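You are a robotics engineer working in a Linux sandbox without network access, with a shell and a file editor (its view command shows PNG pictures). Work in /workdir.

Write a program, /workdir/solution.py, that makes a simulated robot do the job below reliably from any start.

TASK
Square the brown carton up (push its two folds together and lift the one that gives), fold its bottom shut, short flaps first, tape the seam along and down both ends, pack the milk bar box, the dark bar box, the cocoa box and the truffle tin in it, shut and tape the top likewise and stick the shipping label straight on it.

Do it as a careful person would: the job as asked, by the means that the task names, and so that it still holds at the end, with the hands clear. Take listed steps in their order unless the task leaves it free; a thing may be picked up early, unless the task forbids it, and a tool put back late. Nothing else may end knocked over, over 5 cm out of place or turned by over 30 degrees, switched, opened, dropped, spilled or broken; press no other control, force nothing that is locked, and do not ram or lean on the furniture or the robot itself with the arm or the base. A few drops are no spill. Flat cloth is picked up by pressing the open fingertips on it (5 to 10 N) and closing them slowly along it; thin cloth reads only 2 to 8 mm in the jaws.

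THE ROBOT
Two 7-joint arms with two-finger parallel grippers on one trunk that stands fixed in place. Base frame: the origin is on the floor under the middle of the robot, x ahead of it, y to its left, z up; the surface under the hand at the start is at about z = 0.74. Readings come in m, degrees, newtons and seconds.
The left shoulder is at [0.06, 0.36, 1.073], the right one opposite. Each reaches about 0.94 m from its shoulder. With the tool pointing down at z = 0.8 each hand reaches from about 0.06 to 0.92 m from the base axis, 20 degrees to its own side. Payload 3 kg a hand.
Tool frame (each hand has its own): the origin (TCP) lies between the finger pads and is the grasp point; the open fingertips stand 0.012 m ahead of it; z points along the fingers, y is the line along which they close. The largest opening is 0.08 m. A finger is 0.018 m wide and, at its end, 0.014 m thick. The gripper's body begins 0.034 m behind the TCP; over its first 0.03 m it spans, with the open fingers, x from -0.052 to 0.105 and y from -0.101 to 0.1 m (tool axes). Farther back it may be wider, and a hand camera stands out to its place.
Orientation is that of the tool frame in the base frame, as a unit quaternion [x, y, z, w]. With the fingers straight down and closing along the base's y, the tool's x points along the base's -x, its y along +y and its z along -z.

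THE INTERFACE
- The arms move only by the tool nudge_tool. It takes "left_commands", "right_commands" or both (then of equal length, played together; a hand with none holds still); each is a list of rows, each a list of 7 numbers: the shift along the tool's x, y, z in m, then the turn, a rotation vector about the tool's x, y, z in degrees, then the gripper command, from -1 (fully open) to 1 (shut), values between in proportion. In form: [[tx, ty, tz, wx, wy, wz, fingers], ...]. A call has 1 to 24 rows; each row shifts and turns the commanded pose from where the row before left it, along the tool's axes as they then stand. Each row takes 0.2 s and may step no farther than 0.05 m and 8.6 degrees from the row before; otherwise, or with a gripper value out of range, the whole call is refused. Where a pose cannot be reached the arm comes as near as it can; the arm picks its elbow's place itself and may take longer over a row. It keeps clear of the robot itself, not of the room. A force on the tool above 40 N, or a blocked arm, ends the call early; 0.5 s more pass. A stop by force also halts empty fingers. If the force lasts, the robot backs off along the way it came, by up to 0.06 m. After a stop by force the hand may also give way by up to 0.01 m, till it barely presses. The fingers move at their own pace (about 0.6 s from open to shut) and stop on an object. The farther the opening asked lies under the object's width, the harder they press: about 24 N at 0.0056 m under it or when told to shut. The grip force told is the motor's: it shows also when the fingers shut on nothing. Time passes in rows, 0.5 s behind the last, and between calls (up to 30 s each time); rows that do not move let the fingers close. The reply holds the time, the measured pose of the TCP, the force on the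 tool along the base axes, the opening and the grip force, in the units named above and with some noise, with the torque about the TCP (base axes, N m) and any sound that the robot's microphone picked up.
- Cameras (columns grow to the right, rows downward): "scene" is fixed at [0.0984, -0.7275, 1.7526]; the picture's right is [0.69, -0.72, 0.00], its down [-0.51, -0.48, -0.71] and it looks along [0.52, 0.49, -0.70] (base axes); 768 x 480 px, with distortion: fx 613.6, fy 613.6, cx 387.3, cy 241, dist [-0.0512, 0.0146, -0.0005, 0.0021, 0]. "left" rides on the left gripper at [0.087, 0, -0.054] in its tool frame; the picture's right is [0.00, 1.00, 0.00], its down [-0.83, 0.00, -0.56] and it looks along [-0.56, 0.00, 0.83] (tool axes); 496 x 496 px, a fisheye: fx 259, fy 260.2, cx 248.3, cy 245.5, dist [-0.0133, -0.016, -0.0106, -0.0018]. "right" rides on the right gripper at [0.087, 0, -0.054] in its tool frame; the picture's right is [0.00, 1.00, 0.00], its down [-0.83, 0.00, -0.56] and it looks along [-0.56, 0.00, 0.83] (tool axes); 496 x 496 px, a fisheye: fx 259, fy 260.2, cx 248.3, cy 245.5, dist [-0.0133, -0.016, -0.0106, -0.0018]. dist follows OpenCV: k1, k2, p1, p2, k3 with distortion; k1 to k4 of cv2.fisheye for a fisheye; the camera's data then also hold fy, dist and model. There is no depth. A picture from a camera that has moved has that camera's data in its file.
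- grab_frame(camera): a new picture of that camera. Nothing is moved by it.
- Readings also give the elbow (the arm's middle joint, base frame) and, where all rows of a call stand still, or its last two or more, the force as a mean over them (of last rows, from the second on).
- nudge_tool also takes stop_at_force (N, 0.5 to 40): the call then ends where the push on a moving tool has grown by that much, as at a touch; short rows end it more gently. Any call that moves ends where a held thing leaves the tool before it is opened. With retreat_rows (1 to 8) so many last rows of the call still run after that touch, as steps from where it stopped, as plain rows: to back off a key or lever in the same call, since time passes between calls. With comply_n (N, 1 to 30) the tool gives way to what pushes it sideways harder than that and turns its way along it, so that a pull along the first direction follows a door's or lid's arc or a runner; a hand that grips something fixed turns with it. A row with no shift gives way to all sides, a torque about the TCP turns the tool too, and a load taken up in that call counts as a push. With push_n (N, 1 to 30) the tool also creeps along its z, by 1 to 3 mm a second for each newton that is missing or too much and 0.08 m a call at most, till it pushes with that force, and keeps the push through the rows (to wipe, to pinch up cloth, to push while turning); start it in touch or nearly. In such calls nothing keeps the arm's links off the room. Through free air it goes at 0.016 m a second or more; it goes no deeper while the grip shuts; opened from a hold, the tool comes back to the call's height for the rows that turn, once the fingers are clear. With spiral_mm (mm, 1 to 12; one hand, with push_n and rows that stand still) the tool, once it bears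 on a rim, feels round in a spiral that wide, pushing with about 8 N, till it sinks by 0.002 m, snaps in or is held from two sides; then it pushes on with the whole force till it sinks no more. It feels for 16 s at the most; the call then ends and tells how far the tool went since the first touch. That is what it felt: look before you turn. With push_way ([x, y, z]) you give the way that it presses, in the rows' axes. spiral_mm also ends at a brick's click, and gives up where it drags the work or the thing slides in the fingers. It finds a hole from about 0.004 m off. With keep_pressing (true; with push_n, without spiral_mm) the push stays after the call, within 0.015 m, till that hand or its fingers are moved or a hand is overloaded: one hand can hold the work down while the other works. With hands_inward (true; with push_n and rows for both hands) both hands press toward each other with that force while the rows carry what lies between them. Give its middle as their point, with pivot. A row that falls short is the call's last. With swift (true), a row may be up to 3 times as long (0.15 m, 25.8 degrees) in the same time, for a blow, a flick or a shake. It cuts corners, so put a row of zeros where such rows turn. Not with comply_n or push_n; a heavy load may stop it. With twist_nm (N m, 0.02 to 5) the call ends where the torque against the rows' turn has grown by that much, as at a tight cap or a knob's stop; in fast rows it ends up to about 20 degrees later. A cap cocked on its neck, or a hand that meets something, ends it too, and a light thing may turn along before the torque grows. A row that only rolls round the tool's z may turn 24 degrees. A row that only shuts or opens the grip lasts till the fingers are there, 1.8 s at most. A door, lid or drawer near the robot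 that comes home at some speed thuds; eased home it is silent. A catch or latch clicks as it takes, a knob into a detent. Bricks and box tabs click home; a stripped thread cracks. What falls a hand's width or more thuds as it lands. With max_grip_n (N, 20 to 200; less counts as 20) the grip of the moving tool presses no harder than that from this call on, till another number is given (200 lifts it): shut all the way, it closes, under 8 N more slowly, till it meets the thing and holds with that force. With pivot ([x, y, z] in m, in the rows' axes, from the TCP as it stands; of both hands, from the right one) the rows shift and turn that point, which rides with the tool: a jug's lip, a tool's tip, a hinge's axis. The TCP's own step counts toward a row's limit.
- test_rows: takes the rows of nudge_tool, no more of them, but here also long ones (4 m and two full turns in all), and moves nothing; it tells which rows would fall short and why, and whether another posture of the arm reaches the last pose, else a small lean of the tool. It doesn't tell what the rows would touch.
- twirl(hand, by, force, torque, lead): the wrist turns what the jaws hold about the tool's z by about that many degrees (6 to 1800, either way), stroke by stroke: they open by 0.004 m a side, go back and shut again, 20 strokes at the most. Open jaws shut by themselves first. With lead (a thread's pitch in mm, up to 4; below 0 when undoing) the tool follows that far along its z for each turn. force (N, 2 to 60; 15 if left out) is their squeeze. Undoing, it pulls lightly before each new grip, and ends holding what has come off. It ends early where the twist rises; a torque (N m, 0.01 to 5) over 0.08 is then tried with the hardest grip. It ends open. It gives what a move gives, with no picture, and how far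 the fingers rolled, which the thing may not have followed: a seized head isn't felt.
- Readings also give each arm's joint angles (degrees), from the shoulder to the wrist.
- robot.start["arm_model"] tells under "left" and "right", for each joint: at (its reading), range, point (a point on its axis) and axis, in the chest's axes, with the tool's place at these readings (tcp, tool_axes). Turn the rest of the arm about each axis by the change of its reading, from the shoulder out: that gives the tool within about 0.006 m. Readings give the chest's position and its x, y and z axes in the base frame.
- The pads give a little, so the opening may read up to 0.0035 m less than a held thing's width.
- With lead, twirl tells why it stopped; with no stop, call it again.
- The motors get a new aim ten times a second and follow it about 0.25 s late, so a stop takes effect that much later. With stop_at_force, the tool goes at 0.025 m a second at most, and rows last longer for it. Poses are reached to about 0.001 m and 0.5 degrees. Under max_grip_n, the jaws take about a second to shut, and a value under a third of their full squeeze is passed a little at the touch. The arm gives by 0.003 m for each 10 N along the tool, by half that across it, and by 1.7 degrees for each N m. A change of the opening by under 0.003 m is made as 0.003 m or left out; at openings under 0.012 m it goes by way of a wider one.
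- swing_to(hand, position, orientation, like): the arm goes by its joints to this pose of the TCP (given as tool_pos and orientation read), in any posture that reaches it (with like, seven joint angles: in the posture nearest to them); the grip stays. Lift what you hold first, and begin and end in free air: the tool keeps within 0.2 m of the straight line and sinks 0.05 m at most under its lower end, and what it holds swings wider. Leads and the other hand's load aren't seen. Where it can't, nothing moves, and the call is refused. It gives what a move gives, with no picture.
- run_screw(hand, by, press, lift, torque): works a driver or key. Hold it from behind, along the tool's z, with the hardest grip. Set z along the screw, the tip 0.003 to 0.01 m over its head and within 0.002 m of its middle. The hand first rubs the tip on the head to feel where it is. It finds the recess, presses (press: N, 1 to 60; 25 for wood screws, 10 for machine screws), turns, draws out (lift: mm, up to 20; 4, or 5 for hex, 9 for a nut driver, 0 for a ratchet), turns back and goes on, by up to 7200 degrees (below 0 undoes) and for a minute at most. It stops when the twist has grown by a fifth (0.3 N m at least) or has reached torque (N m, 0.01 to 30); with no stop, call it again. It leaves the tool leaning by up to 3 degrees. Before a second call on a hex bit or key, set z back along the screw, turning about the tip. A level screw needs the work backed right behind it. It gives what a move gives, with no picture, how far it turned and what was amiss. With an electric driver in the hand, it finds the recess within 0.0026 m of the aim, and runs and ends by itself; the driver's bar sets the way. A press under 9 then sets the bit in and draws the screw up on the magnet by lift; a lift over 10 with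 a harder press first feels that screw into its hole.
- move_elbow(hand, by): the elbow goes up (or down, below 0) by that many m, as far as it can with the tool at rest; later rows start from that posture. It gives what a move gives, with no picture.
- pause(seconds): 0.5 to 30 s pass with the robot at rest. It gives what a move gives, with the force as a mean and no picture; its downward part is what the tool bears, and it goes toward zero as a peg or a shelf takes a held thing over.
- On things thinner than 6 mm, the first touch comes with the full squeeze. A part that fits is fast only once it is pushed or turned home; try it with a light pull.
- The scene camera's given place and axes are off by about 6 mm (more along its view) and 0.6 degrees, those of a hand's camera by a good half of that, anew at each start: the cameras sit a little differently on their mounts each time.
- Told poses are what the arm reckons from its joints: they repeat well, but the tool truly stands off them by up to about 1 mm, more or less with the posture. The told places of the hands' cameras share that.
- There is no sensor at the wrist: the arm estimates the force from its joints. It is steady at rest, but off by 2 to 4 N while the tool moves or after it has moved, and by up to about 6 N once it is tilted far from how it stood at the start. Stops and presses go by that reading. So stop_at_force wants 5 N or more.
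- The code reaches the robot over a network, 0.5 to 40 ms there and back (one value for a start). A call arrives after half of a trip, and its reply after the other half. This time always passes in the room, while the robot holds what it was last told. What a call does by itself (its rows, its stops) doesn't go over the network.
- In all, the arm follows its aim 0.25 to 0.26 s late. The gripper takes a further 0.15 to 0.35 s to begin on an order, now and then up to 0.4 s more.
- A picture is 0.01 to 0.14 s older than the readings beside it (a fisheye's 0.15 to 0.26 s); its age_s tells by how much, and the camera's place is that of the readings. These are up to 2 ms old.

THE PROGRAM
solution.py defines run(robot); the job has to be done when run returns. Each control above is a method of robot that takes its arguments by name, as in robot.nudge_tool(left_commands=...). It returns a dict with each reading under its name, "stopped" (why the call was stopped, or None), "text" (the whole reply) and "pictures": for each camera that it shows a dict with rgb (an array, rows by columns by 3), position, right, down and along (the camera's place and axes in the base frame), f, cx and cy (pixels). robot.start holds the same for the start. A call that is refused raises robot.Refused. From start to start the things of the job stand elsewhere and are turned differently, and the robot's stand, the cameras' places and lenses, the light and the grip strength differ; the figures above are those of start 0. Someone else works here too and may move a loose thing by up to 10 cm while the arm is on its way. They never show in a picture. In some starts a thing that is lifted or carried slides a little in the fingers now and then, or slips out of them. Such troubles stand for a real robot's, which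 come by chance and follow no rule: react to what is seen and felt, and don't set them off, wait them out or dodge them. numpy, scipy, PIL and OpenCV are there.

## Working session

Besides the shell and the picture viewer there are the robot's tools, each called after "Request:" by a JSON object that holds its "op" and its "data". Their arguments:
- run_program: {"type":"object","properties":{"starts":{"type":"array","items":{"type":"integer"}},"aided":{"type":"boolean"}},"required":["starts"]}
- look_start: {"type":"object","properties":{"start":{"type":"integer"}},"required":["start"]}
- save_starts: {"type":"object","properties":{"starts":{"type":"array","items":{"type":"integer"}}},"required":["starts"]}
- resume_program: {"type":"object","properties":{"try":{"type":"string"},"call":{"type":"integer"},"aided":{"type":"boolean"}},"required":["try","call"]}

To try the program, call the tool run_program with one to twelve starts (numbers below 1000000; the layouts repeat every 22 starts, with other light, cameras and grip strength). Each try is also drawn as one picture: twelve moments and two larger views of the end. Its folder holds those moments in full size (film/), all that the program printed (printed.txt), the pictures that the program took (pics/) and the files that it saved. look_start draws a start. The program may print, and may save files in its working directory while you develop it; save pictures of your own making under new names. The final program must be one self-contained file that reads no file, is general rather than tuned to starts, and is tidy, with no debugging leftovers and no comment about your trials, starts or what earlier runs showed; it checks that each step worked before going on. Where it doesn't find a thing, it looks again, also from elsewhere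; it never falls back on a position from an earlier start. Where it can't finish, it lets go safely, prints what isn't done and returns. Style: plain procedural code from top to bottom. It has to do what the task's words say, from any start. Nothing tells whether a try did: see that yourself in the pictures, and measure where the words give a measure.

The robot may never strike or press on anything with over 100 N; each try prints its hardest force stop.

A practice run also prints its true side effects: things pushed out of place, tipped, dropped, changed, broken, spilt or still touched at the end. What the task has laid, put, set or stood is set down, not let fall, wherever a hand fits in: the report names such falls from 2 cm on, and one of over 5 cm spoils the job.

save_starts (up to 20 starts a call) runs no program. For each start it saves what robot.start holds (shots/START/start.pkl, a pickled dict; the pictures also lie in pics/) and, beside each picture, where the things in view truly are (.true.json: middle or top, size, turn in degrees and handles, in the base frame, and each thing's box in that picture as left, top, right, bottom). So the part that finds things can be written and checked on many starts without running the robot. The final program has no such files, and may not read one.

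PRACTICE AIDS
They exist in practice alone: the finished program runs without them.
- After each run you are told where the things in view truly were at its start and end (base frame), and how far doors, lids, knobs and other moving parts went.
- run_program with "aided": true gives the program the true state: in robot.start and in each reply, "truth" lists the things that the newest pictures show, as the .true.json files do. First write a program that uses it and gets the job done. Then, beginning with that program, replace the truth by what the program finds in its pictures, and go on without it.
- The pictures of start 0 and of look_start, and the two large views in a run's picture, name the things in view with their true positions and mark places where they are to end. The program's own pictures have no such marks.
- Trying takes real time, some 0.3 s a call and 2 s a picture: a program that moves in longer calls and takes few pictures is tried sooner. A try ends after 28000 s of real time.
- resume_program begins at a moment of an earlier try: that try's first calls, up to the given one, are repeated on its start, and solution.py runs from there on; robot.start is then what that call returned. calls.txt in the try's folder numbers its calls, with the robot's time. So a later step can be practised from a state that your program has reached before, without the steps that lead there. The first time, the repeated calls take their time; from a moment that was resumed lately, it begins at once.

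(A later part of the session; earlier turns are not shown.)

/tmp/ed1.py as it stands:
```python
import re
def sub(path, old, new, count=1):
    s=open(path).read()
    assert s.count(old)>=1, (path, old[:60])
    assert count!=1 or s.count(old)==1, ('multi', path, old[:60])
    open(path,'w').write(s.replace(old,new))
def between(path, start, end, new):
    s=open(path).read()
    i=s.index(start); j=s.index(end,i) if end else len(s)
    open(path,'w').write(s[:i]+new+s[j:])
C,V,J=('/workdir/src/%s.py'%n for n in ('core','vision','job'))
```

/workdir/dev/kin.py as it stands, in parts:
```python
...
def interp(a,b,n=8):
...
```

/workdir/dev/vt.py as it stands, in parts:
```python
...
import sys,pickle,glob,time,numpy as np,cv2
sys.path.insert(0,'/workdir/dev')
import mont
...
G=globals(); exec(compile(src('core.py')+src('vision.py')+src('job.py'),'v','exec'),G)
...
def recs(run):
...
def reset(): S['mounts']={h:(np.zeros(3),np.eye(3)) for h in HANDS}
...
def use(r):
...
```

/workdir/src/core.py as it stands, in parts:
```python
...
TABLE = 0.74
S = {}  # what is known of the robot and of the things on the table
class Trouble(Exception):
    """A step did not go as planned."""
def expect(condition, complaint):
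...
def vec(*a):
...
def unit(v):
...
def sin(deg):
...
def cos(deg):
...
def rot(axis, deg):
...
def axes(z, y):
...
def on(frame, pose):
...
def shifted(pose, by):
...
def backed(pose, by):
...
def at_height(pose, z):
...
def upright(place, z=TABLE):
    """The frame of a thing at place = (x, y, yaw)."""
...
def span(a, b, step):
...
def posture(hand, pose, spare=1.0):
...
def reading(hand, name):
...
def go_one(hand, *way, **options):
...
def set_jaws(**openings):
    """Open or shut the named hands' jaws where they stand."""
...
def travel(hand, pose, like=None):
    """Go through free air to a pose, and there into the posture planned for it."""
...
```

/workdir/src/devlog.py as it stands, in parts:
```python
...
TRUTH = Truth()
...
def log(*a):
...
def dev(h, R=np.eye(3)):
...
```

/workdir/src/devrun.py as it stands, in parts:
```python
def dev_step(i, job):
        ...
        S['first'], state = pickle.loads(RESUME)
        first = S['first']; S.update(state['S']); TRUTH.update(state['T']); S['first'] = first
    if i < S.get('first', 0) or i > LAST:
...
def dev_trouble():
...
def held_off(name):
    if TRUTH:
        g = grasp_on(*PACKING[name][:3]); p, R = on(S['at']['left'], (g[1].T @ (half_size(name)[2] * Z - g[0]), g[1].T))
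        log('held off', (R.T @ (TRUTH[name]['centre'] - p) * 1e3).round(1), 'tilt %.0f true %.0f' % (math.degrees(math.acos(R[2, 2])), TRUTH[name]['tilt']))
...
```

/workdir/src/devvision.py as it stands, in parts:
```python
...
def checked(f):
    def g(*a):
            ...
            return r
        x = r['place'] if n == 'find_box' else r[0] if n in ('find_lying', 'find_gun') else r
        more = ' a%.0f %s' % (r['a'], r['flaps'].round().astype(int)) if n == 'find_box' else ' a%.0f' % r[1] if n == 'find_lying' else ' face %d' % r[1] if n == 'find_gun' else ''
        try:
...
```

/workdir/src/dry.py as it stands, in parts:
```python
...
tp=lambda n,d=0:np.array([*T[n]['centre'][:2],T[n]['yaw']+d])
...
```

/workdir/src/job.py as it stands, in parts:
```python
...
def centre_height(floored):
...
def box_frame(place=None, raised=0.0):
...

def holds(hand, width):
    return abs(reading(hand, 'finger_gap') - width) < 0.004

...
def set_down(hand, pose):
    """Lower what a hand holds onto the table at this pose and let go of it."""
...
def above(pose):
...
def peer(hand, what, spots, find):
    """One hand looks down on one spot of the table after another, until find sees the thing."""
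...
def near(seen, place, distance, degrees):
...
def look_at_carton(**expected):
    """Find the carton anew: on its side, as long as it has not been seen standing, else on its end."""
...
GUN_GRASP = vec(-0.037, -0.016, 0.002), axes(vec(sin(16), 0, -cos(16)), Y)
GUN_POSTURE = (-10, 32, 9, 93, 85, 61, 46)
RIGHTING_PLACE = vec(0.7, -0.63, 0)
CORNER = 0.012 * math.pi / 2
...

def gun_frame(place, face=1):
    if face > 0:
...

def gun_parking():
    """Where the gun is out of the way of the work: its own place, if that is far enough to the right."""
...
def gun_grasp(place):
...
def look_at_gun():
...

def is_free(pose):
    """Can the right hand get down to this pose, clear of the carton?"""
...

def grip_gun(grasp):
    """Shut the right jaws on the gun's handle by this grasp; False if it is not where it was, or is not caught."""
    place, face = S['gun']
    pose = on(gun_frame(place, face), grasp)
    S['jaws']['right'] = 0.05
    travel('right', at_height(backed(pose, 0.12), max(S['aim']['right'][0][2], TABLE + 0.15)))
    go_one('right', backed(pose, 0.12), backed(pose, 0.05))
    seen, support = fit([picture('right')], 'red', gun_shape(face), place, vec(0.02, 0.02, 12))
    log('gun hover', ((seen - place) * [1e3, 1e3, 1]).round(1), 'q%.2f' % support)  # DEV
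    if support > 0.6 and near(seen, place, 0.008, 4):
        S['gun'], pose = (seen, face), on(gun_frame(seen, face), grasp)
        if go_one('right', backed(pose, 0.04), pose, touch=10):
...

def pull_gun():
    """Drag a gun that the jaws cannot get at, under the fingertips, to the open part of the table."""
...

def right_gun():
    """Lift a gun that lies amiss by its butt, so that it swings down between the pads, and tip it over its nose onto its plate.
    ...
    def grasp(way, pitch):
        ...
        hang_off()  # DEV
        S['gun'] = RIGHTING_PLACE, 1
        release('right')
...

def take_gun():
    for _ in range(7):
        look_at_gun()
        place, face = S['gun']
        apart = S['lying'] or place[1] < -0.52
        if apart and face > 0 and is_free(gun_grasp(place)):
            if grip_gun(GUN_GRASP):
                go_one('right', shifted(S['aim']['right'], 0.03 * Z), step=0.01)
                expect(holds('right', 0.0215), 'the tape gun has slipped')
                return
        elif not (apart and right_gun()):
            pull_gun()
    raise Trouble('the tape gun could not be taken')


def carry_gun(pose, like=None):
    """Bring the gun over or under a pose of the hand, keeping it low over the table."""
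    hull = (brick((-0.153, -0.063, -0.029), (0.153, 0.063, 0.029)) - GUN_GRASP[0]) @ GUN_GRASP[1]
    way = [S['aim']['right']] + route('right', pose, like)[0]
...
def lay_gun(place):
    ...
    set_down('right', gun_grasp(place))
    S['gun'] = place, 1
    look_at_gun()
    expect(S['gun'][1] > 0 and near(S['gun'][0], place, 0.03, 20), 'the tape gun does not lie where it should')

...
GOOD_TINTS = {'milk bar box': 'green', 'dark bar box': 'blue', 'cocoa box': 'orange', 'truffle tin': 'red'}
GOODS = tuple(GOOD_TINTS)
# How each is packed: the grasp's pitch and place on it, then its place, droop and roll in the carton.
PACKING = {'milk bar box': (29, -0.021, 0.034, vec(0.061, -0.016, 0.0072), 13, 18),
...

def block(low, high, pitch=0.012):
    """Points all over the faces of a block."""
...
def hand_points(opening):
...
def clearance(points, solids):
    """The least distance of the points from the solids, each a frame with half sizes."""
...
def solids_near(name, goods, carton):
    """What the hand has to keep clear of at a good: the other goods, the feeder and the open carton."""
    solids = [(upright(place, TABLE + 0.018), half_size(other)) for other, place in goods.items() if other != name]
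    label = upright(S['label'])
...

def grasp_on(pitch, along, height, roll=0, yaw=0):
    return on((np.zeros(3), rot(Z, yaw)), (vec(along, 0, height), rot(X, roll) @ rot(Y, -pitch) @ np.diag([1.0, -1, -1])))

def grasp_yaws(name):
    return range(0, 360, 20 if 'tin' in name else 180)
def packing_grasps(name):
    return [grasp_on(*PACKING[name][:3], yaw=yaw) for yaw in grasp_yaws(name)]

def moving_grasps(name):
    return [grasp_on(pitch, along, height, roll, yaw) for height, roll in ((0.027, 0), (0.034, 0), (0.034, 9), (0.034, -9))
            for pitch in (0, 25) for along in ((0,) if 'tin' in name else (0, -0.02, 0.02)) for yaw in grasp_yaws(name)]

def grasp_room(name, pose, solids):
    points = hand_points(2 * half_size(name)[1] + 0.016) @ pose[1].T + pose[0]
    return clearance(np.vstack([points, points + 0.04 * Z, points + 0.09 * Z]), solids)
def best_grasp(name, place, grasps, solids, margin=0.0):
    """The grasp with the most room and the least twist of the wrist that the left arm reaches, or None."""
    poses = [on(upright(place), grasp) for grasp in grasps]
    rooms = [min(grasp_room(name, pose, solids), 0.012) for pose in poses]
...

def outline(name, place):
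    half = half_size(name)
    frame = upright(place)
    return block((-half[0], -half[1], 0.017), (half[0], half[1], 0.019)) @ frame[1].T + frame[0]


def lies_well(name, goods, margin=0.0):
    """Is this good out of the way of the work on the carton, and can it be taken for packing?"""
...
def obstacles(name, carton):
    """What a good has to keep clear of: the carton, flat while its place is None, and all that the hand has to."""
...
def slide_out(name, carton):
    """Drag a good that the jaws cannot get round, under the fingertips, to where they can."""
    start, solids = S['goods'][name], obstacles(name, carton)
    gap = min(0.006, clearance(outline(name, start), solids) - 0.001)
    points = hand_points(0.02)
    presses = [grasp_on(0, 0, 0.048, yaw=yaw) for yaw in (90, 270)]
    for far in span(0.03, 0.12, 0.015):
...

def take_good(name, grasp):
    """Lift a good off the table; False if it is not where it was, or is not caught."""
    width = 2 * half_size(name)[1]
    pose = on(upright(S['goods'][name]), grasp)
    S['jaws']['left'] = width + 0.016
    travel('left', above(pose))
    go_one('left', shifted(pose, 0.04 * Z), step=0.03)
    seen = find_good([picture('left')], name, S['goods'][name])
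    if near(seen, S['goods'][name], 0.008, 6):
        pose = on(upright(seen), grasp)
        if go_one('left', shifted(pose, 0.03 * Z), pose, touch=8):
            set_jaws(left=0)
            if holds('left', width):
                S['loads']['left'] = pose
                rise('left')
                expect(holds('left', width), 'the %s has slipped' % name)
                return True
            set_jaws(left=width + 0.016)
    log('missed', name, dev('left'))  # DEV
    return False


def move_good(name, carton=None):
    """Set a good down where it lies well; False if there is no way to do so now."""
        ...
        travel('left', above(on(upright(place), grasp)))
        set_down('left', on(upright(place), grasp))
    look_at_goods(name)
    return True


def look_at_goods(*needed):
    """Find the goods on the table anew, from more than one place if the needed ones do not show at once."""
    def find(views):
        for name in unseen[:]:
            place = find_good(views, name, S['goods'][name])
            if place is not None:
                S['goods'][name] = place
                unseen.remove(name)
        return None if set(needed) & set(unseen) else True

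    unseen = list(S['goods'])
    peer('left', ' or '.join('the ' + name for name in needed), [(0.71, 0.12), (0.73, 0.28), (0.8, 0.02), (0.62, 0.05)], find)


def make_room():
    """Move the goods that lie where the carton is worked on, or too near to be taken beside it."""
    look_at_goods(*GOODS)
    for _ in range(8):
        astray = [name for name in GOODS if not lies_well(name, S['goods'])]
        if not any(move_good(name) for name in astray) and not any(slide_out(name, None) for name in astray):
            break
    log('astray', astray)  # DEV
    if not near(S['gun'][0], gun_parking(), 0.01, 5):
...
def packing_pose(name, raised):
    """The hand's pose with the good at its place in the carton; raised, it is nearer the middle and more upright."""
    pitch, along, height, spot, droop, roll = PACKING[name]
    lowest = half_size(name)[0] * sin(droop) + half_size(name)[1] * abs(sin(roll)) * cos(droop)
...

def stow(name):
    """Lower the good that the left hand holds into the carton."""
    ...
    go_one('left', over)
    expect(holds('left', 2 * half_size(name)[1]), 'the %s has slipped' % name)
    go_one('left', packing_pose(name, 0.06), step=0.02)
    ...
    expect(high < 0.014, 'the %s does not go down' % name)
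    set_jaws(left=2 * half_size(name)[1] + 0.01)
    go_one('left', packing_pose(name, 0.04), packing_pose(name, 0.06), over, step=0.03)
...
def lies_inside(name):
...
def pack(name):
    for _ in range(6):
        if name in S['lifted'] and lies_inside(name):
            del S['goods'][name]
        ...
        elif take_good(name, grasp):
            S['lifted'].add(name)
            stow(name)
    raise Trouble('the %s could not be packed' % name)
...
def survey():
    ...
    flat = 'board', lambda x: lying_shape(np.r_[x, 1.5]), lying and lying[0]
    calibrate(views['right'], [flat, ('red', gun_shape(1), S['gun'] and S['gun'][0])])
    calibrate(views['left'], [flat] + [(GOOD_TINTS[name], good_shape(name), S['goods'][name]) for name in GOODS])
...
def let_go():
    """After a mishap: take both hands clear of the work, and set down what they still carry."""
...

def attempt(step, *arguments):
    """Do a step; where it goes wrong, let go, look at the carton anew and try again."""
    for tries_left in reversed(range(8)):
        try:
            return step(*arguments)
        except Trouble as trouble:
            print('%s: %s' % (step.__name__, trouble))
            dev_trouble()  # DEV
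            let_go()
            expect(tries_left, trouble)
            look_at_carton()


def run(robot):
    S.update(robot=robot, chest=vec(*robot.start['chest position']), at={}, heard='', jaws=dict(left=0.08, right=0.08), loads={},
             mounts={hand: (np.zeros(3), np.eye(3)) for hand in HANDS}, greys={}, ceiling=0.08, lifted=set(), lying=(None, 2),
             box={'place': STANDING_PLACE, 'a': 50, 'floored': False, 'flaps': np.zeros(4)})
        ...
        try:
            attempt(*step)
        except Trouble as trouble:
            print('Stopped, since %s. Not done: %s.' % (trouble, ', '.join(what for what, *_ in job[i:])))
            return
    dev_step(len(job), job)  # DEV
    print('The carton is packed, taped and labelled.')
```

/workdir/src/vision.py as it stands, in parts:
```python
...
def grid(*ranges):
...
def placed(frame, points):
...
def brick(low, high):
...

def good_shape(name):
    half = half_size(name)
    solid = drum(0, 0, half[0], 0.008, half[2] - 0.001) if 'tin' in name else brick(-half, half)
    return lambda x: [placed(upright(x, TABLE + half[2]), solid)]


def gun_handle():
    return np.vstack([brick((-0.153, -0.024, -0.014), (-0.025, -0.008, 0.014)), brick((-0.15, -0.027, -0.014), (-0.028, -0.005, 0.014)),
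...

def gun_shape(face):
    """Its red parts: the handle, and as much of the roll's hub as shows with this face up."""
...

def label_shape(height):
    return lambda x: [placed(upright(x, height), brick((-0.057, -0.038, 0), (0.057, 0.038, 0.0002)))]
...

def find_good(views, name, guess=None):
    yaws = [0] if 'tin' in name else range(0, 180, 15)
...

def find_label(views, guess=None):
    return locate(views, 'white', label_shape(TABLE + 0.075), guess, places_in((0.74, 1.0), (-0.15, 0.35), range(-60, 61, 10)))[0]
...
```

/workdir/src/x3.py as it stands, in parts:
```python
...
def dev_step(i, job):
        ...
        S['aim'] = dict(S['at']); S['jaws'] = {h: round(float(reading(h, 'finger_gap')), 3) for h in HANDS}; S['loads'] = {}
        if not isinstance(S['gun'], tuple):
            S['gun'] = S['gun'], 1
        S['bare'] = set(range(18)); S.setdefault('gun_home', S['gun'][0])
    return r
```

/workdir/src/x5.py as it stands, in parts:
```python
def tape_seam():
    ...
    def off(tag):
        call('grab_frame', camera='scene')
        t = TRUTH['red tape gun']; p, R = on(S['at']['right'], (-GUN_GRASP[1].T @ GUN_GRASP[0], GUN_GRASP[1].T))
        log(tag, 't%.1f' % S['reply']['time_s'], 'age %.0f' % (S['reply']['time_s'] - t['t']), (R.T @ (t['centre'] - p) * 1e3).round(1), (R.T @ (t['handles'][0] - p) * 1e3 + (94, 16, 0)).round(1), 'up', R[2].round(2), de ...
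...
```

View /workdir/pics/m.png

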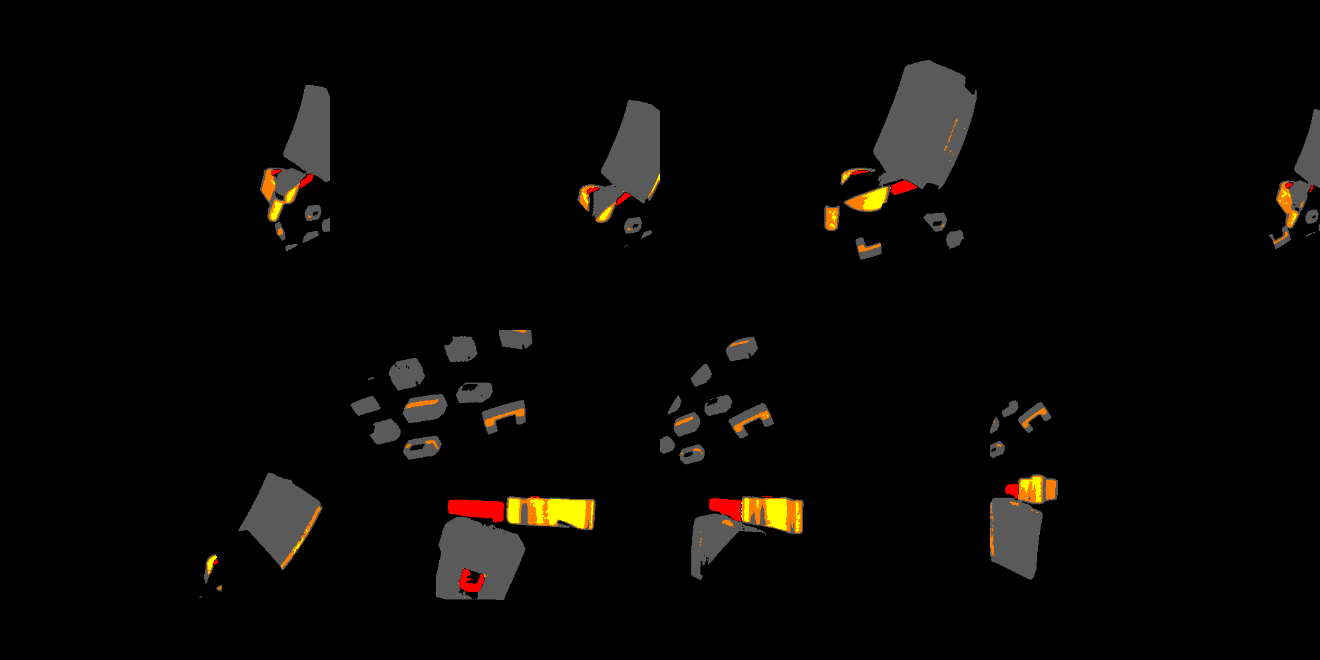

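```bash
cd /workdir; cat > /tmp/t41.py <<'EOF'
import sys; sys.path.insert(0,'/workdir/dev')
exec(open('/workdir/dev/vt.py').read())
def find_roll(views):
    spots = grid(span(0.52, 1.04, 0.02), span(-0.95, 0.0, 0.02), TABLE + span(0.03, 0.23, 0.02))
    ball = unit(np.random.default_rng(0).normal(size=(40, 3))) * 0.03
    for spots_ in range(2):
        s = share(views, 'orange', spots[:, None] + ball)+share(views, 'red', spots[:, None] + ball)*0.5
        best = spots[s.argmax()]
        spots = best + grid(*[span(-0.02, 0.02, 0.005)] * 3)
    return best, s.max()
for run,a,b in (('078_start2',514,540),('078_start2',550,575)):
    R=[r for r in recs(run) if a<r['call']<b]
    vs=[use(r) for r in R]
    print([r['truth'].get('red tape gun') for r in R][-1])
    for idx in (range(8),range(3),(2,5),(5,6),(5,6,7),(0,2,5)):
        t=time.time(); print(idx,find_roll([vs[i] for i in idx]),time.time()-t)
EOF
python3 /tmp/t41.py
```

```text
{'name': 'red tape gun', 'centre': [0.836, -0.294, 0.789], 'size': [0.307, 0.125, 0.058], 'yaw': -91.0, 'tilt': 90, 'foot_top_z': [0.676, 0.903], 'handles': [[0.837, -0.2, 0.772]], 't': 878.6}
range(0, 8) (array([ 0.835, -0.356,  0.775]), np.float32(0.58358514)) 0.9627542495727539
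range(0, 3) (array([ 0.885, -0.262,  0.77 ]), np.float32(0.5352624)) 0.32561278343200684
(2, 5) (array([ 0.84 , -0.326,  0.825]), np.float32(0.713626)) 0.22150611877441406
(5, 6) (array([ 0.83 , -0.361,  0.79 ]), np.float32(0.9739728)) 0.2272930145263672
(5, 6, 7) (array([ 0.835, -0.346,  0.81 ]), np.float32(0.930589)) 0.3484196662902832
(0, 2, 5) (array([ 0.835, -0.361,  0.775]), np.float32(0.60712636)) 0.3414912223815918
{'name': 'red tape gun', 'centre': [0.836, -0.294, 0.789], 'size': [0.307, 0.125, 0.058], 'yaw': -91.0, 'tilt': 90, 'foot_top_z': [0.676, 0.903], 'handles': [[0.837, -0.2, 0.772]], 't': 924.7}
range(0, 8) (array([ 0.84 , -0.351,  0.76 ]), np.float32(0.5839733)) 0.9499330520629883
range(0, 3) (array([ 0.885, -0.262,  0.77 ]), np.float32(0.5399124)) 0.34617161750793457
(2, 5) (array([ 0.835, -0.322,  0.98 ]), np.float32(0.75)) 0.2364950180053711
(5, 6) (array([ 0.83 , -0.356,  0.765]), np.float32(0.9979984)) 0.23477864265441895
(5, 6, 7) (array([ 0.835, -0.346,  0.81 ]), np.float32(0.9039681)) 0.34520554542541504
(0, 2, 5) (array([ 0.83 , -0.361,  0.775]), np.float32(0.5825764)) 0.33876824378967285
```

```bash
cd /workdir; cat > /tmp/e2.py <<'EOF'
exec(open('/tmp/ed1.py').read())
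# ---- vision: goods
between(V,"def good_shape(name):","def gun_handle():",'''def good_shape(name):
    half = S['halves'][name]
    solid = drum(0, 0, half[0], 0.008, half[2] - 0.001) if 'tin' in name else brick(-half, half)
    return lambda x: [placed(good_frame(name, x), solid + half[2] * Z)]


''')
between(V,"def gun_shape(face):","def label_shape",'''def gun_shape(lie):
    """Its red parts: the handle, and as much of the roll's hub as shows when it lies this way."""
    handle, hub = gun_handle(), drum(0.038, 0.01, 0.0345, 0.024 * cos(lie), 0.026 * cos(lie))
    short = np.minimum(handle, (-0.036, 1, 1))
    solids = {0: (handle, hub), 180: (short, np.maximum(hub[hub[:, 1] > 0.02], (-1, 0.022, -1)))}.get(lie, [handle])
    return lambda x: [placed(gun_frame(x, lie), solid) for solid in solids]


''')
between(V,"def find_good(","def find_label(",'''def good_places(name):
    return places_in((0.52, 1.0), (-0.25, 0.48), [0] if 'tin' in name else range(0, 180, 15))


def find_good(views, name, guess=None):
    place, prop = (None, ()) if guess is None else (guess[:3], guess[3:])
    return locate(views, GOOD_TINTS[name], good_shape(name), place, good_places(name), prop, (0.002, 2, 2)[:len(prop)])[0]


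def find_fallen(views, name):
    """The place of a good that may have come down on any face, or be propped on something; notes how it lies."""
    def trial(order, up):
        S['halves'][name] = half_size(name)[list(order)]
        prop = () if up is None else (up, 0, 0)
        place, support = locate(views, GOOD_TINTS[name], good_shape(name), None, good_places(name), prop, (0.01, 12, 12)[:len(prop)])
        log('fallen', order, up, place, 'q%.2f' % support)  # DEV
        return support - 0.08 * len(prop) / 3, place, S['halves'][name]

    orders = [(0, 1, 2)] if 'tin' in name else [(0, 1, 2), (0, 2, 1), (1, 2, 0)]
    _, place, S['halves'][name] = max((trial(order, up) for order in orders for up in (None, 0.01, 0.036)), key=lambda result: result[0])
    return place


def find_gun(views, guess=None):
    """The gun's place and how it lies."""
    def handle(x):
        return [placed(upright(x, TABLE + 0.025), gun_handle() + vec(0.089, 0.016, 0))]

    def guesses():
        yield from [guess] if guess else []
        for middle in search(views, 'red', handle(np.zeros(3)), places_in((0.52, 1.04), (-0.95, 0.05), range(0, 180, 10))):
            middle = fit(views, 'red', handle, middle, slack)[0]
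            for lie, turn in grid(list(GUN_LIES), (0, 180)):
                yaw = (middle[2] + turn + 180) % 360 - 180
                yield vec(*middle[:2], yaw) + gun_frame((0, 0, yaw), lie)[1] @ vec(0.092, 0.016, 0) * (1, 1, 0), lie

    slack, best = vec(0.02, 0.02, 12), (0.62, None)
    for place, lie in guesses():
        place, support = fit(views, 'red', gun_shape(lie), place, slack, (10, 8, 5, 3))
        fills = [filled(views, 'red', solid) for solid in gun_shape(lie)(place)]
        if abs(lie) == 90:
            fills.append(filled(views, 'orange', placed(gun_frame(place, lie), drum(0.038, 0.01, 0.06, -0.02, 0.02))))
            support *= 0.8
        support *= min(0.8, *fills) / 0.8
        best = max(best, (support, (place, lie)), key=lambda result: result[0])
        S['support'] = best[0]  # DEV
        if support > 0.8:
            break
    return best[1]


''')
# ---- gun
sub(J,"RIGHTING_PLACE = ","# How it may lie, by its roll from lying on its side plate: the height of its middle and the rise of its nose.\nGUN_LIES = {0: (0.029, 0), 180: (0.027, 4), -90: (0.049, 20), 90: (0.045, 7)}\nRIGHTING_PLACE = ")
between(J,"def gun_frame(","def gun_parking",'''def gun_frame(place, lie=0):
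    height, rise = GUN_LIES[lie]
    return on(upright(place, TABLE + height), (np.zeros(3), rot(Y, -rise) @ rot(X, lie)))


''')
between(J,"def is_free(","def grip_gun",'''def is_free(pose, opening=0.05):
    """Can the right hand get down to this pose, clear of the carton and of the gun's nose?"""
    solids = [(on(gun_frame(*S['gun']), (vec(0.13, -0.04, 0), np.eye(3))), vec(0.024, 0.024, 0.028))]
    if not S['lying']:
        solids.append((upright(S['box']['place']), vec(0.12, 0.085, centre_height(S['box']['floored']) + 0.06)))
    return (clearance(placed(pose, hand_points(opening)), solids + solids_near(None, S['goods'], None)) > 0.005
            and all(posture('right', backed(pose, by), 0.4) is not None for by in (0, 0.12)))


''')
sub(J,'''    place, face = S['gun']
    pose = on(gun_frame(place, face), grasp)
    S['jaws']['right'] = 0.05''','''    place, lie = S['gun']
    pose = on(gun_frame(place, lie), grasp)
    S['jaws']['right'] = 0.05''')
sub(J,"gun_shape(face), place, vec(0.02, 0.02, 12))","gun_shape(lie), place, vec(0.02, 0.02, 12))")
sub(J,"S['gun'], pose = (seen, face), on(gun_frame(seen, face), grasp)","S['gun'], pose = (seen, lie), on(gun_frame(seen, lie), grasp)")
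between(J,"def pull_gun():","def right_gun():",'''def poke(*spots):
    """Bring the shut right fingertips over the first spot, as upright as they can be; returns their poses on all spots."""
    for pitch, yaw in grid((0, 20, 40, 52, 62), (180, 90, 0, 140, 220)):
        R = rot(Z, yaw) @ rot(Y, pitch) @ axes(-Z, Y)
        poses = [(spot + 0.009 * sin(pitch) * Z - 0.012 * R[:, 2], R) for spot in spots]
        if is_free(poses[0], 0.004):
            log('poke', spots[0], pitch, yaw)  # DEV
            S['jaws']['right'] = 0.004
            travel('right', above(backed(poses[0], 0.06)))
            go_one('right', shifted(poses[0], 0.015 * Z), step=0.03)
            return poses
    raise Trouble('the tape gun lies where it cannot be taken')


def pull_gun():
    """Drag a gun that the jaws cannot get at, under the fingertips, to the open part of the table."""
    place, lie = S['gun']
    start = placed(gun_frame(place, lie), vec(0.035, -0.003, 0))
    start[2] = TABLE + (0.108 if abs(lie) == 90 else 0.057)
    goal = vec(0.725 + 0.055 * cos(place[2]), -0.58 + 0.03 * sin(place[2]), start[2])
    way = poke(start, np.minimum(start, (0.84, -0.56, 1)), goal)
    if not go_one('right', shifted(way[0], -0.018 * Z), touch=6):
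        height = S['at']['right'][0][2] - 0.007
        go_one('right', *[at_height(pose, height) for pose in way], step=0.01)
        log('pulled', dev('right'))  # DEV
        S['gun'] = place + goal - start, lie


def topple_gun():
    """Push a gun that stands on its edge over, toward the open part of the table."""
    frame = gun_frame(*S['gun'])
    top = at_height(on(frame, (vec(0.038, 0.01, 0), np.eye(3))), TABLE + 0.088)[0]
    side = frame[1][:, 2] * np.sign(frame[1][:, 2] @ (vec(0.74, -0.62, 0) - top))
    go_one('right', *poke(top - 0.062 * side, top + 0.035 * side), step=0.01)


''')
sub(J,'''    place, face = S['gun']
    for pitch, way in grid((0, 25, -25), (face, -face)):
        pose = on(gun_frame(place, face), grasp(way, pitch))''','''    face = cos(S['gun'][1])
    for pitch, way in grid((0, 25, -25), (face, -face)):
        pose = on(gun_frame(*S['gun']), grasp(way, pitch))''')
sub(J,"S['gun'] = RIGHTING_PLACE, 1","S['gun'] = RIGHTING_PLACE, 0")
between(J,"def take_gun():","def carry_gun",'''def take_gun():
    for _ in range(9):
        look_at_gun()
        place, lie = S['gun']
        apart = S['lying'] or place[1] < -0.52
        if apart and abs(lie) == 90 and place[0] < 0.82:
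            topple_gun()
        elif apart and lie == 0 and is_free(gun_grasp(place)):
            if grip_gun(GUN_GRASP):
                go_one('right', shifted(S['aim']['right'], 0.03 * Z), step=0.01)
                expect(holds('right', 0.0215), 'the tape gun has slipped')
                return
        elif not (apart and abs(lie) != 90 and right_gun()):
            pull_gun()
    raise Trouble('the tape gun could not be taken')


''')
sub(J,"    S['gun'] = place, 1\n","    S['gun'] = place, 0\n")
sub(J,"expect(S['gun'][1] > 0 and near(","expect(S['gun'][1] == 0 and near(")
sub(J,"('red', gun_shape(1), S['gun']","('red', gun_shape(0), S['gun']")
# ---- goods
between(J,"# How each is packed","def block(",'''# How each is packed: the grasp's pitch, place and depth, then its place, droop and roll in the carton.
PACKING = {'milk bar box': (29, -0.47, 0.002, vec(0.061, -0.016, 0.0072), 13, 18),
           'dark bar box': (29, -0.47, 0.002, vec(-0.061, -0.016, 0.0072), 13, -18),
           'cocoa box': (34, -0.69, 0.002, vec(0, -0.011, 0.0036), 24, 0),
           'truffle tin': (20, 0.0, 0.006, vec(0, -0.007, 0.0036), 0, 0)}


def half_size(name):
    return vec(0.0285, 0.0285, 0.0185) if 'tin' in name else vec(0.045, 0.026, 0.018)


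def width(name):
    return 2 * S['halves'][name][1]


def good_frame(name, place):
    """The frame amid a good's underside. If it is propped on something, its place goes on with its rise, pitch and roll."""
    up, pitch, roll = np.r_[place[3:], 0, 0, 0][:3]
    R, half = rot(Y, pitch) @ rot(X, roll), S['halves'][name][2]
    return on(upright(place, TABLE + half + up), (-half * R[:, 2], R))


''')
sub(J,"solids = [(upright(place, TABLE + 0.018), half_size(other)) for other, place in goods.items() if other != name]",
 "solids = [(backed(good_frame(other, place), -S['halves'][other][2]), S['halves'][other]) for other, place in goods.items() if other != name]")
between(J,"def grasp_on(","def grasp_yaws",'''def grasp_on(name, pitch, along, depth, roll=0, yaw=0):
    """Jaws across a good, at a share of the way from its middle to its end and this deep under its top."""
    half = S['halves'][name]
    pose = vec(along * half[0], 0, 2 * half[2] - depth), rot(X, roll) @ rot(Y, -pitch) @ np.diag([1.0, -1, -1])
    return on((np.zeros(3), rot(Z, yaw)), pose)


''')
sub(J,"[grasp_on(*PACKING[name][:3], yaw=yaw)","[grasp_on(name, *PACKING[name][:3], yaw=yaw)")
between(J,"    return [grasp_on(pitch, along, height, roll, yaw)","def grasp_room(",'''    return [grasp_on(name, pitch, along, depth, roll, yaw) for depth, roll in ((0.009, 0), (0.002, 0), (0.002, 9), (0.002, -9))
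            for pitch in (0, 25) for along in ((0,) if 'tin' in name else (0, -0.45, 0.45)) for yaw in grasp_yaws(name)]


''')
sub(J,"points = hand_points(2 * half_size(name)[1] + 0.016) @ pose[1].T + pose[0]","points = placed(pose, hand_points(width(name) + 0.016))")
sub(J,"poses = [on(upright(place), grasp) for grasp in grasps]","poses = [on(good_frame(name, place), grasp) for grasp in grasps]")
between(J,"def outline(","def lies_well",'''def outline(name, place):
    half = S['halves'][name]
    return placed(upright(place), block((-half[0], -half[1], 0.017), (half[0], half[1], 0.019)))


''')
sub(J,"start, solids = S['goods'][name], obstacles(name, carton)","start, solids = S['goods'][name][:3], obstacles(name, carton)")
sub(J,"presses = [grasp_on(0, 0, 0.048, yaw=yaw) for yaw in (90, 270)]","presses = [grasp_on(name, 0, 0, -0.012 - S['goods'][name][3:4].sum(), yaw=yaw) for yaw in (90, 270)]")
between(J,"def take_good(","def move_good",'''def take_good(name, grasp):
    """Lift a good off the table; False if it is not where it was, or is not caught."""
    pose = on(good_frame(name, S['goods'][name]), grasp)
    S['jaws']['left'] = width(name) + 0.016
    travel('left', above(pose))
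    go_one('left', shifted(pose, 0.04 * Z), step=0.03)
    seen = find_good([picture('left')], name, S['goods'][name])
    if near(seen, S['goods'][name], 0.008, 6):
        pose = on(good_frame(name, seen), grasp)
        S['astray'].add(name)
        if go_one('left', shifted(pose, 0.03 * Z), pose, touch=8):
            set_jaws(left=0)
            if holds('left', width(name)):
                S['loads']['left'] = pose
                rise('left')
                expect(holds('left', width(name)), 'the %s has slipped' % name)
                return True
            set_jaws(left=width(name) + 0.016)
    log('missed', name, dev('left'))  # DEV
    return False


''')
sub(J,'''        set_down('left', on(upright(place), grasp))
''','''        set_down('left', on(upright(place), grasp))
        S['astray'].remove(name)
''')
between(J,"def look_at_goods(","def make_room",'''def look_at_goods(*needed):
    """Find the goods on the table anew, from more places if the needed ones do not show at once or may have fallen."""
    def find(view):
        views.extend(view)
        for name in unseen[:]:
            if name in S['astray']:
                place = find_fallen(views, name) if len(views) > 2 else None
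            else:
                place = find_good(view, name, S['goods'][name])
            if place is not None:
                S['goods'][name] = place
                S['astray'].discard(name)
                unseen.remove(name)
        return None if set(needed) & set(unseen) else True

    unseen, views = list(S['goods']), []
    peer('left', ' or '.join('the ' + name for name in needed), [(0.71, 0.12), (0.73, 0.28), (0.8, 0.02), (0.62, 0.05)], find)


''')
sub(J,'''        astray = [name for name in GOODS if not lies_well(name, S['goods'])]
        if not any(move_good(name) for name in astray) and not any(slide_out(name, None) for name in astray):
            break
    log('astray', astray)  # DEV''','''        awkward = [name for name in GOODS if not lies_well(name, S['goods'])]
        if not any(move_good(name) for name in awkward) and not any(slide_out(name, None) for name in awkward):
            break
    log('awkward', awkward)  # DEV''')
between(J,"    pitch, along, height, spot, droop, roll = PACKING[name]","def stow",'''    *grasp, spot, droop, roll = PACKING[name]
    half = S['halves'][name]
    lowest = half[0] * sin(droop) + half[1] * abs(sin(roll)) * cos(droop) + ('tin' in name) * 2 * S['halves']['cocoa box'][2]
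    spot = spot * vec(np.interp(raised, [0.01, 0.04, 0.15], [1, 0.9, 0.6]), 1, 1) + (lowest + raised - 0.0522) * Z
    R = rot(Z, -90) @ rot(Y, np.interp(raised, [0.06, 0.15], [droop, 5])) @ rot(X, np.interp(raised, [0.04, 0.15], [roll, max(roll, 3)]))
    return on(on(box_frame(), (spot, R)), grasp_on(name, *grasp))


''')
sub(J,"expect(holds('left', 2 * half_size(name)[1]), 'the %s has slipped' % name)","expect(holds('left', width(name)), 'the %s has slipped' % name)")
sub(J,"set_jaws(left=2 * half_size(name)[1] + 0.01)","set_jaws(left=width(name) + 0.01)")
sub(J,"if name in S['lifted'] and lies_inside(name):","if name in S['astray'] and lies_inside(name):")
sub(J,"            S['lifted'].add(name)\n","")
sub(J,"ceiling=0.08, lifted=set(), lying=(None, 2),","ceiling=0.08, lying=(None, 2),\n             halves={name: half_size(name) for name in GOODS}, astray=set(),")
sub(J,"def holds(hand, width):\n    return abs(reading(hand, 'finger_gap') - width) < 0.004","def holds(hand, gap):\n    return abs(reading(hand, 'finger_gap') - gap) < 0.004")
# ---- attempt
between(J,"def attempt(","def run(",'''def attempt(step, *arguments):
    """Do a step; where it goes wrong, let go, look at the carton anew and try again. Tells whether it got done."""
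    for tries in range(8):
        try:
            if tries:
                let_go()
                look_at_carton()
            step(*arguments)
            return True
        except Trouble as trouble:
            print('%s: %s' % (step.__name__, trouble))
            dev_trouble()  # DEV
    return False


''')
between(J,"        try:\n            attempt(*step)","    dev_step(len(job)",'''        if not attempt(*step):
            attempt(let_go)
            print('Not done: %s.' % ', '.join(what for what, *_ in job[i:]))
            return
''')
sub('/workdir/src/devrun.py',"grasp_on(*PACKING[name][:3]); p, R = on(S['at']['left'], (g[1].T @ (half_size(name)[2]","grasp_on(name, *PACKING[name][:3]); p, R = on(S['at']['left'], (g[1].T @ (S['halves'][name][2]")
sub('/workdir/src/devvision.py',"' face %d' % r[1]","' lie %d' % r[1]")
sub('/workdir/src/devvision.py',"x = r['place'] if n == 'find_box' else r[0] if n in ('find_lying', 'find_gun') else r","x = r['place'] if n == 'find_box' else r[0] if n in ('find_lying', 'find_gun') else r[:3]")
sub('/workdir/src/devlog.py',"S.update(state['S']); TRUTH","S.update(state['S']); S['gun'] = S['gun'] and (S['gun'][0], {1: 0, -1: 180}.get(S['gun'][1], S['gun'][1])); TRUTH")
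sub('/workdir/src/x3.py',"""        if not isinstance(S['gun'], tuple):
            S['gun'] = S['gun'], 1
""","")
EOF
python3 /tmp/e2.py; grep -n "face" src/job.py src/vision.py | grep -v "flap\|^.*#" ; cat src/dry.py | head -60; cat /tmp/t32.py
```

```text
src/job.py:294:    along, normal = cos(angle) * Z - sin(angle) * side, face * (cos(angle) * side + sin(angle) * Z)
src/job.py:296:    if face * (angle + lean) < 0:
src/job.py:297:        tip = hinge(side) + 0.075 * along + 0.0018 * normal + face * 0.009 * x + (0.075 - radius) * z
src/job.py:300:    return on(box_frame(), (tip - 0.012 * z + face * out * side, axes(z, np.cross(z, x))))
src/job.py:450:        return vec(-0.138, -0.016, 0.002 * face), axes(vec(sin(pitch), 0, -face * cos(pitch)), way * Y)
src/job.py:457:    face = cos(S['gun'][1])
src/job.py:458:    for pitch, way in grid((0, 25, -25), (face, -face)):
src/job.py:697:    """Points all over the faces of a block."""
src/vision.py:375:    """The place of a good that may have come down on any face, or be propped on something; notes how it lies."""
"""kinematic dry run of solution.py"""
import sys,pickle,os,numpy as np,runpy,time
sys.path.insert(0,'/workdir/dev')
import kin,lay
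from scipy.spatial.transform import Rotation as Rot
os.makedirs('/tmp/dry',exist_ok=True); os.chdir('/tmp/dry')
G={}; exec(compile(open('/workdir/solution.py').read(),'solution.py','exec'),G)
s=int(sys.argv[1]); st=pickle.load(open('/workdir/shots/%d/start.pkl'%s,'rb')); T=lay.truth(s)
T.setdefault('red tape gun',dict(name='red tape gun',centre=[0.78,-0.6,0.769],yaw=0))
T.setdefault('brown carton',dict(name='brown carton',centre=[0.72,-0.2,0.769],yaw=-90))
class R:
    class Refused(Exception): pass
    def __init__(s):
        s.q={h:np.array(st[h+'_joint angles']) for h in('left','right')}; s.p={h:(np.array(st[h+'_tool_pos']),Rot.from_quat(st[h+'_orientation']).as_matrix()) for h in s.q}
        s.g={h:0.08 for h in s.q}; s.t=0; s.start=dict(s.rep(),**{k:st[k] for k in('arm_model','chest position')},truth=list(T.values())); s.n=0
    def rep(s,text='heard: rip snap'):
        r=dict(stopped=None,text='heard: rip',time_s=s.t)
        for h in s.q: r.update({h+'_tool_pos':s.p[h][0].tolist(),h+'_orientation':Rot.from_matrix(s.p[h][1]).as_quat().tolist(),h+'_force':[0,0,0],h+'_wrist_torque':[0,0,0],h+'_finger_gap':s.g[h],h+'_finger_force':0,h+'_joint angles':s.q[h].tolist()})
        return r
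    def nudge_tool(s,**k):
        for h in s.q:
            for r in k.get(h+'_commands',[]):
                assert np.linalg.norm(r[:3])<=0.05 and np.linalg.norm(r[3:6])<=8.6
                p,Q=s.p[h]; s.p[h]=(p+Q@r[:3],Q@Rot.from_rotvec(np.radians(r[3:6])).as_matrix()); s.t+=0.2
                q,e=kin.ik(h,*s.p[h],s.q[h],it=30,margin=1); 
                if e>0.002: 
                    f=sys._getframe(1); n=[]
                    while f and len(n)<6: n.append('%s:%d'%(f.f_code.co_name,f.f_lineno)); f=f.f_back
                    n=[x for x in n if x.split(':')[0] not in('call','go','go_one','go_both')][:2]
                    if (h,n)!=getattr(s,'lastw',0): print('   !! short',h,'%.3f'%e,n,np.round(s.p[h][0],3),np.round(q).astype(int).tolist())
                    s.lastw=(h,n)
                s.q[h]=q; g=(1-r[6])*0.04
                if g==0 and getattr(s,'shut',{}).get(h): g=s.g[h]
                s.shut=dict(getattr(s,'shut',{}),**{h:r[6]==1})
                if g==0:
                    names=[];f=sys._getframe(1)
                    while f: names.append(f.f_code.co_name); loc=f.f_locals if f.f_code.co_name=='take_good' else None; g=loc['width'] if loc else g; f=f.f_back
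                    g=g or (0.022 if 'take_gun' in names else 0.0032)
                s.g[h]=g
        return dict(s.rep(),stopped='as was asked') if k.get('stop_at_force')==6 else s.rep()
    def swing_to(s,hand,position,orientation,like): s.q[hand]=np.array(like); return s.rep()
    def pause(s,seconds): return s.rep()
    def grab_frame(s,camera): return dict(stopped=None,text='',pictures={camera:None})
def fl(v,p,a):
    if p is None:
        t=T['brown carton']; return np.array([*t['centre'][:2],t['yaw']+90]),2
    return None if G['S']['ceiling']==0.26 else (p,a)
tp=lambda n,d=0:np.array([*T[n]['centre'][:2],T[n]['yaw']+d])
G.update(find_lying=fl,find_box=lambda v,g:g,picture=lambda h:None,calibrate=lambda *a:None,gun_sits=lambda v:True,fit=lambda v,t,s,p,k:(p,1),share_inside=lambda *a:1,find_stuck_label=lambda v,g:g,gun_off=lambda:0,held_off=lambda n:0,
  find_good=lambda v,n,g=None: tp(n) if g is None else g, find_gun=lambda v,g=None: (tp('red tape gun'),1) if g is None else g,bare_stretches=lambda v:set(),hang_off=lambda:0, find_label=lambda v,g=None:tp('shipping label',90))
G['S']['support']=1
G['find_edges']=lambda v:EDG.get(s,(0.54,0.36))
EDG={8:(0.53,0.27),14:(0.53,0.33),2:(0.588,0.42)}
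G['log']=lambda *a: print(*a) if a[0] in('move','slide','astray','TROUBLE','LIMIT') or len(sys.argv)>2 else None
t=time.time(); G['run'](R()); print('cpu %.1f'%(time.time()-t))
exec(open('/workdir/dev/vt.py').read())
ims=[]
for run in sys.argv[1:]:
    for r in recs(run):
        if r['hand']=='right' and r['jaws']>0.03 and r['tool'][0][2]>0.95 and r['phase'] in (0,1,6,16) and 'red tape gun' in r['truth']:
            t=r['truth']['red tape gun']; v=use(r); o=[]
            log=lambda *a:o.append(a[-1])
            t0=time.time(); g=find_gun([v],None)
            tr=vec(*t['centre'][:2],t['yaw'])
            e=g and ((g[0]-tr)*vec(1e3,1e3,1)).round(1)
            if r['phase'] or g: print(run,r['call'],t['tilt'],o,'%.2f'%S['support'],g and (e,g[1]),'%.1fs'%(time.time()-t0))Traceback (most recent call last):
  File "/tmp/e2.py", line 304, in <module>
    sub('/workdir/src/devlog.py',"S.update(state['S']); TRUTH","S.update(state['S']); S['gun'] = S['gun'] and (S['gun'][0], {1: 0, -1: 180}.get(S['gun'][1], S['gun'][1])); TRUTH")
    ~~~^^^^^^^^^^^^^^^^^^^^^^^^^^^^^^^^^^^^^^^^^^^^^^^^^^^^^^^^^^^^^^^^^^^^^^^^^^^^^^^^^^^^^^^^^^^^^^^^^^^^^^^^^^^^^^^^^^^^^^^^^^^^^^^^^^^^^^^^^^^^^^^^^^^^^^^^^^^^^^^^^^^^^^^^^^^^
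  File "<string>", line 4, in sub
AssertionError: ('/workdir/src/devlog.py', "S.update(state['S']); TRUTH")
```

```bash
cd /workdir; cat > /tmp/e3.py <<'EOF'
exec(open('/tmp/ed1.py').read())
sub('/workdir/src/devrun.py',"S.update(state['S']); TRUTH","S.update(state['S']); S['gun'] = S['gun'] and (S['gun'][0], {1: 0, -1: 180}.get(S['gun'][1], S['gun'][1])); TRUTH") if "S.update(state['S']); TRUTH" in open('/workdir/src/devrun.py').read() else sub('/workdir/src/devlog.py',"S.update(state['S']); TRUTH","x")
sub('/workdir/src/x3.py',"""        if not isinstance(S['gun'], tuple):
            S['gun'] = S['gun'], 1
""","")
sub('/workdir/src/dry.py',"(tp('red tape gun'),1)","(tp('red tape gun'),0)")
sub('/workdir/src/dry.py',"g=loc['width'] if loc else g","g=G['width'](loc['name']) if loc else g")
sub('/workdir/src/dry.py',"  find_good=lambda","  find_fallen=lambda v,n:G['S']['goods'][n],find_good=lambda")
sub('/workdir/src/dry.py',"'astray'","'awkward'")
sub('/workdir/dev/vt.py',"reset()\ndef V","reset(); S['halves']={n:half_size(n) for n in GOODS}\ndef V")
EOF
python3 /tmp/e3.py; grep -n "S.update(state" src/*.py | cut -c1-200; python3 src/mk.py vision; python3 src/dry.py 3 | tail; cat > /tmp/t42.py <<'EOF'
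exec(open('/workdir/dev/vt.py').read())
for r in [r for r in recs('078_start2') if 514<r['call']<540]:
    v=use(r); t0=time.time(); print(r['call'],find_gun([v],None),S['support'],time.time()-t0)
R=[r for r in recs('078_start4') if r['call']>525 and r['hand']=='left']
print([(r['call'],r['tool'][0].round(2)) for r in R[:9]])
print(R[3]['truth']['cocoa box'])
EOF
python3 /tmp/t42.py
```

```text
src/devrun.py:7:        first = S['first']; S.update(state['S']); S['gun'] = S['gun'] and (S['gun'][0], {1: 0, -1: 180}.get(S['gun'][1], S['gun'][1])); TRUTH.update(state['T']); S['first'] = first
move milk bar box [ 0.61   0.017 29.   ] -> [ 0.603  0.084 29.   ]
move dark bar box [ 0.746 -0.005 20.   ] -> [ 0.767  0.225 20.   ]
move cocoa box [   0.723    0.105 -116.   ] -> [   0.743    0.107 -206.   ]
awkward []
LIMIT right [-5, -14, 29, 170, 145, 73, -66]
The carton is packed, taped and labelled.
cpu 3.2
516 None 0.62 0.8461763858795166
519 None 0.62 0.8582432270050049
522 None 0.62 0.713036060333252
525 None 0.62 0.711946964263916
528 None 0.62 0.5775942802429199
531 (array([  0.832,  -0.292, -92.521]), np.int64(90)) 0.770909090909091 0.7085525989532471
534 None 0.62 0.7487914562225342
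537 None 0.62 0.6316726207733154
[(534, array([ 0.5 , -0.02,  1.1 ])), (539, array([ 0.62, -0.19,  1.01])), (543, array([0.64, 0.12, 1.04])), (551, array([ 0.5 , -0.02,  1.1 ])), (556, array([ 0.62, -0.19,  1.01])), (560, array([0.63, 0.12, 1.04])), (568, array([ 0.5 , -0.02,  1.1 ])), (573, array([ 0.62, -0.19,  1.01])), (577, array([0.63, 0.12, 1.04]))]
{'name': 'cocoa box', 'centre': [0.857, 0.211, 0.766], 'size': [0.09, 0.052, 0.036], 'yaw': -102.0, 'tilt': 90, 'foot_top_z': [0.74, 0.792], 't': 886.9}
```

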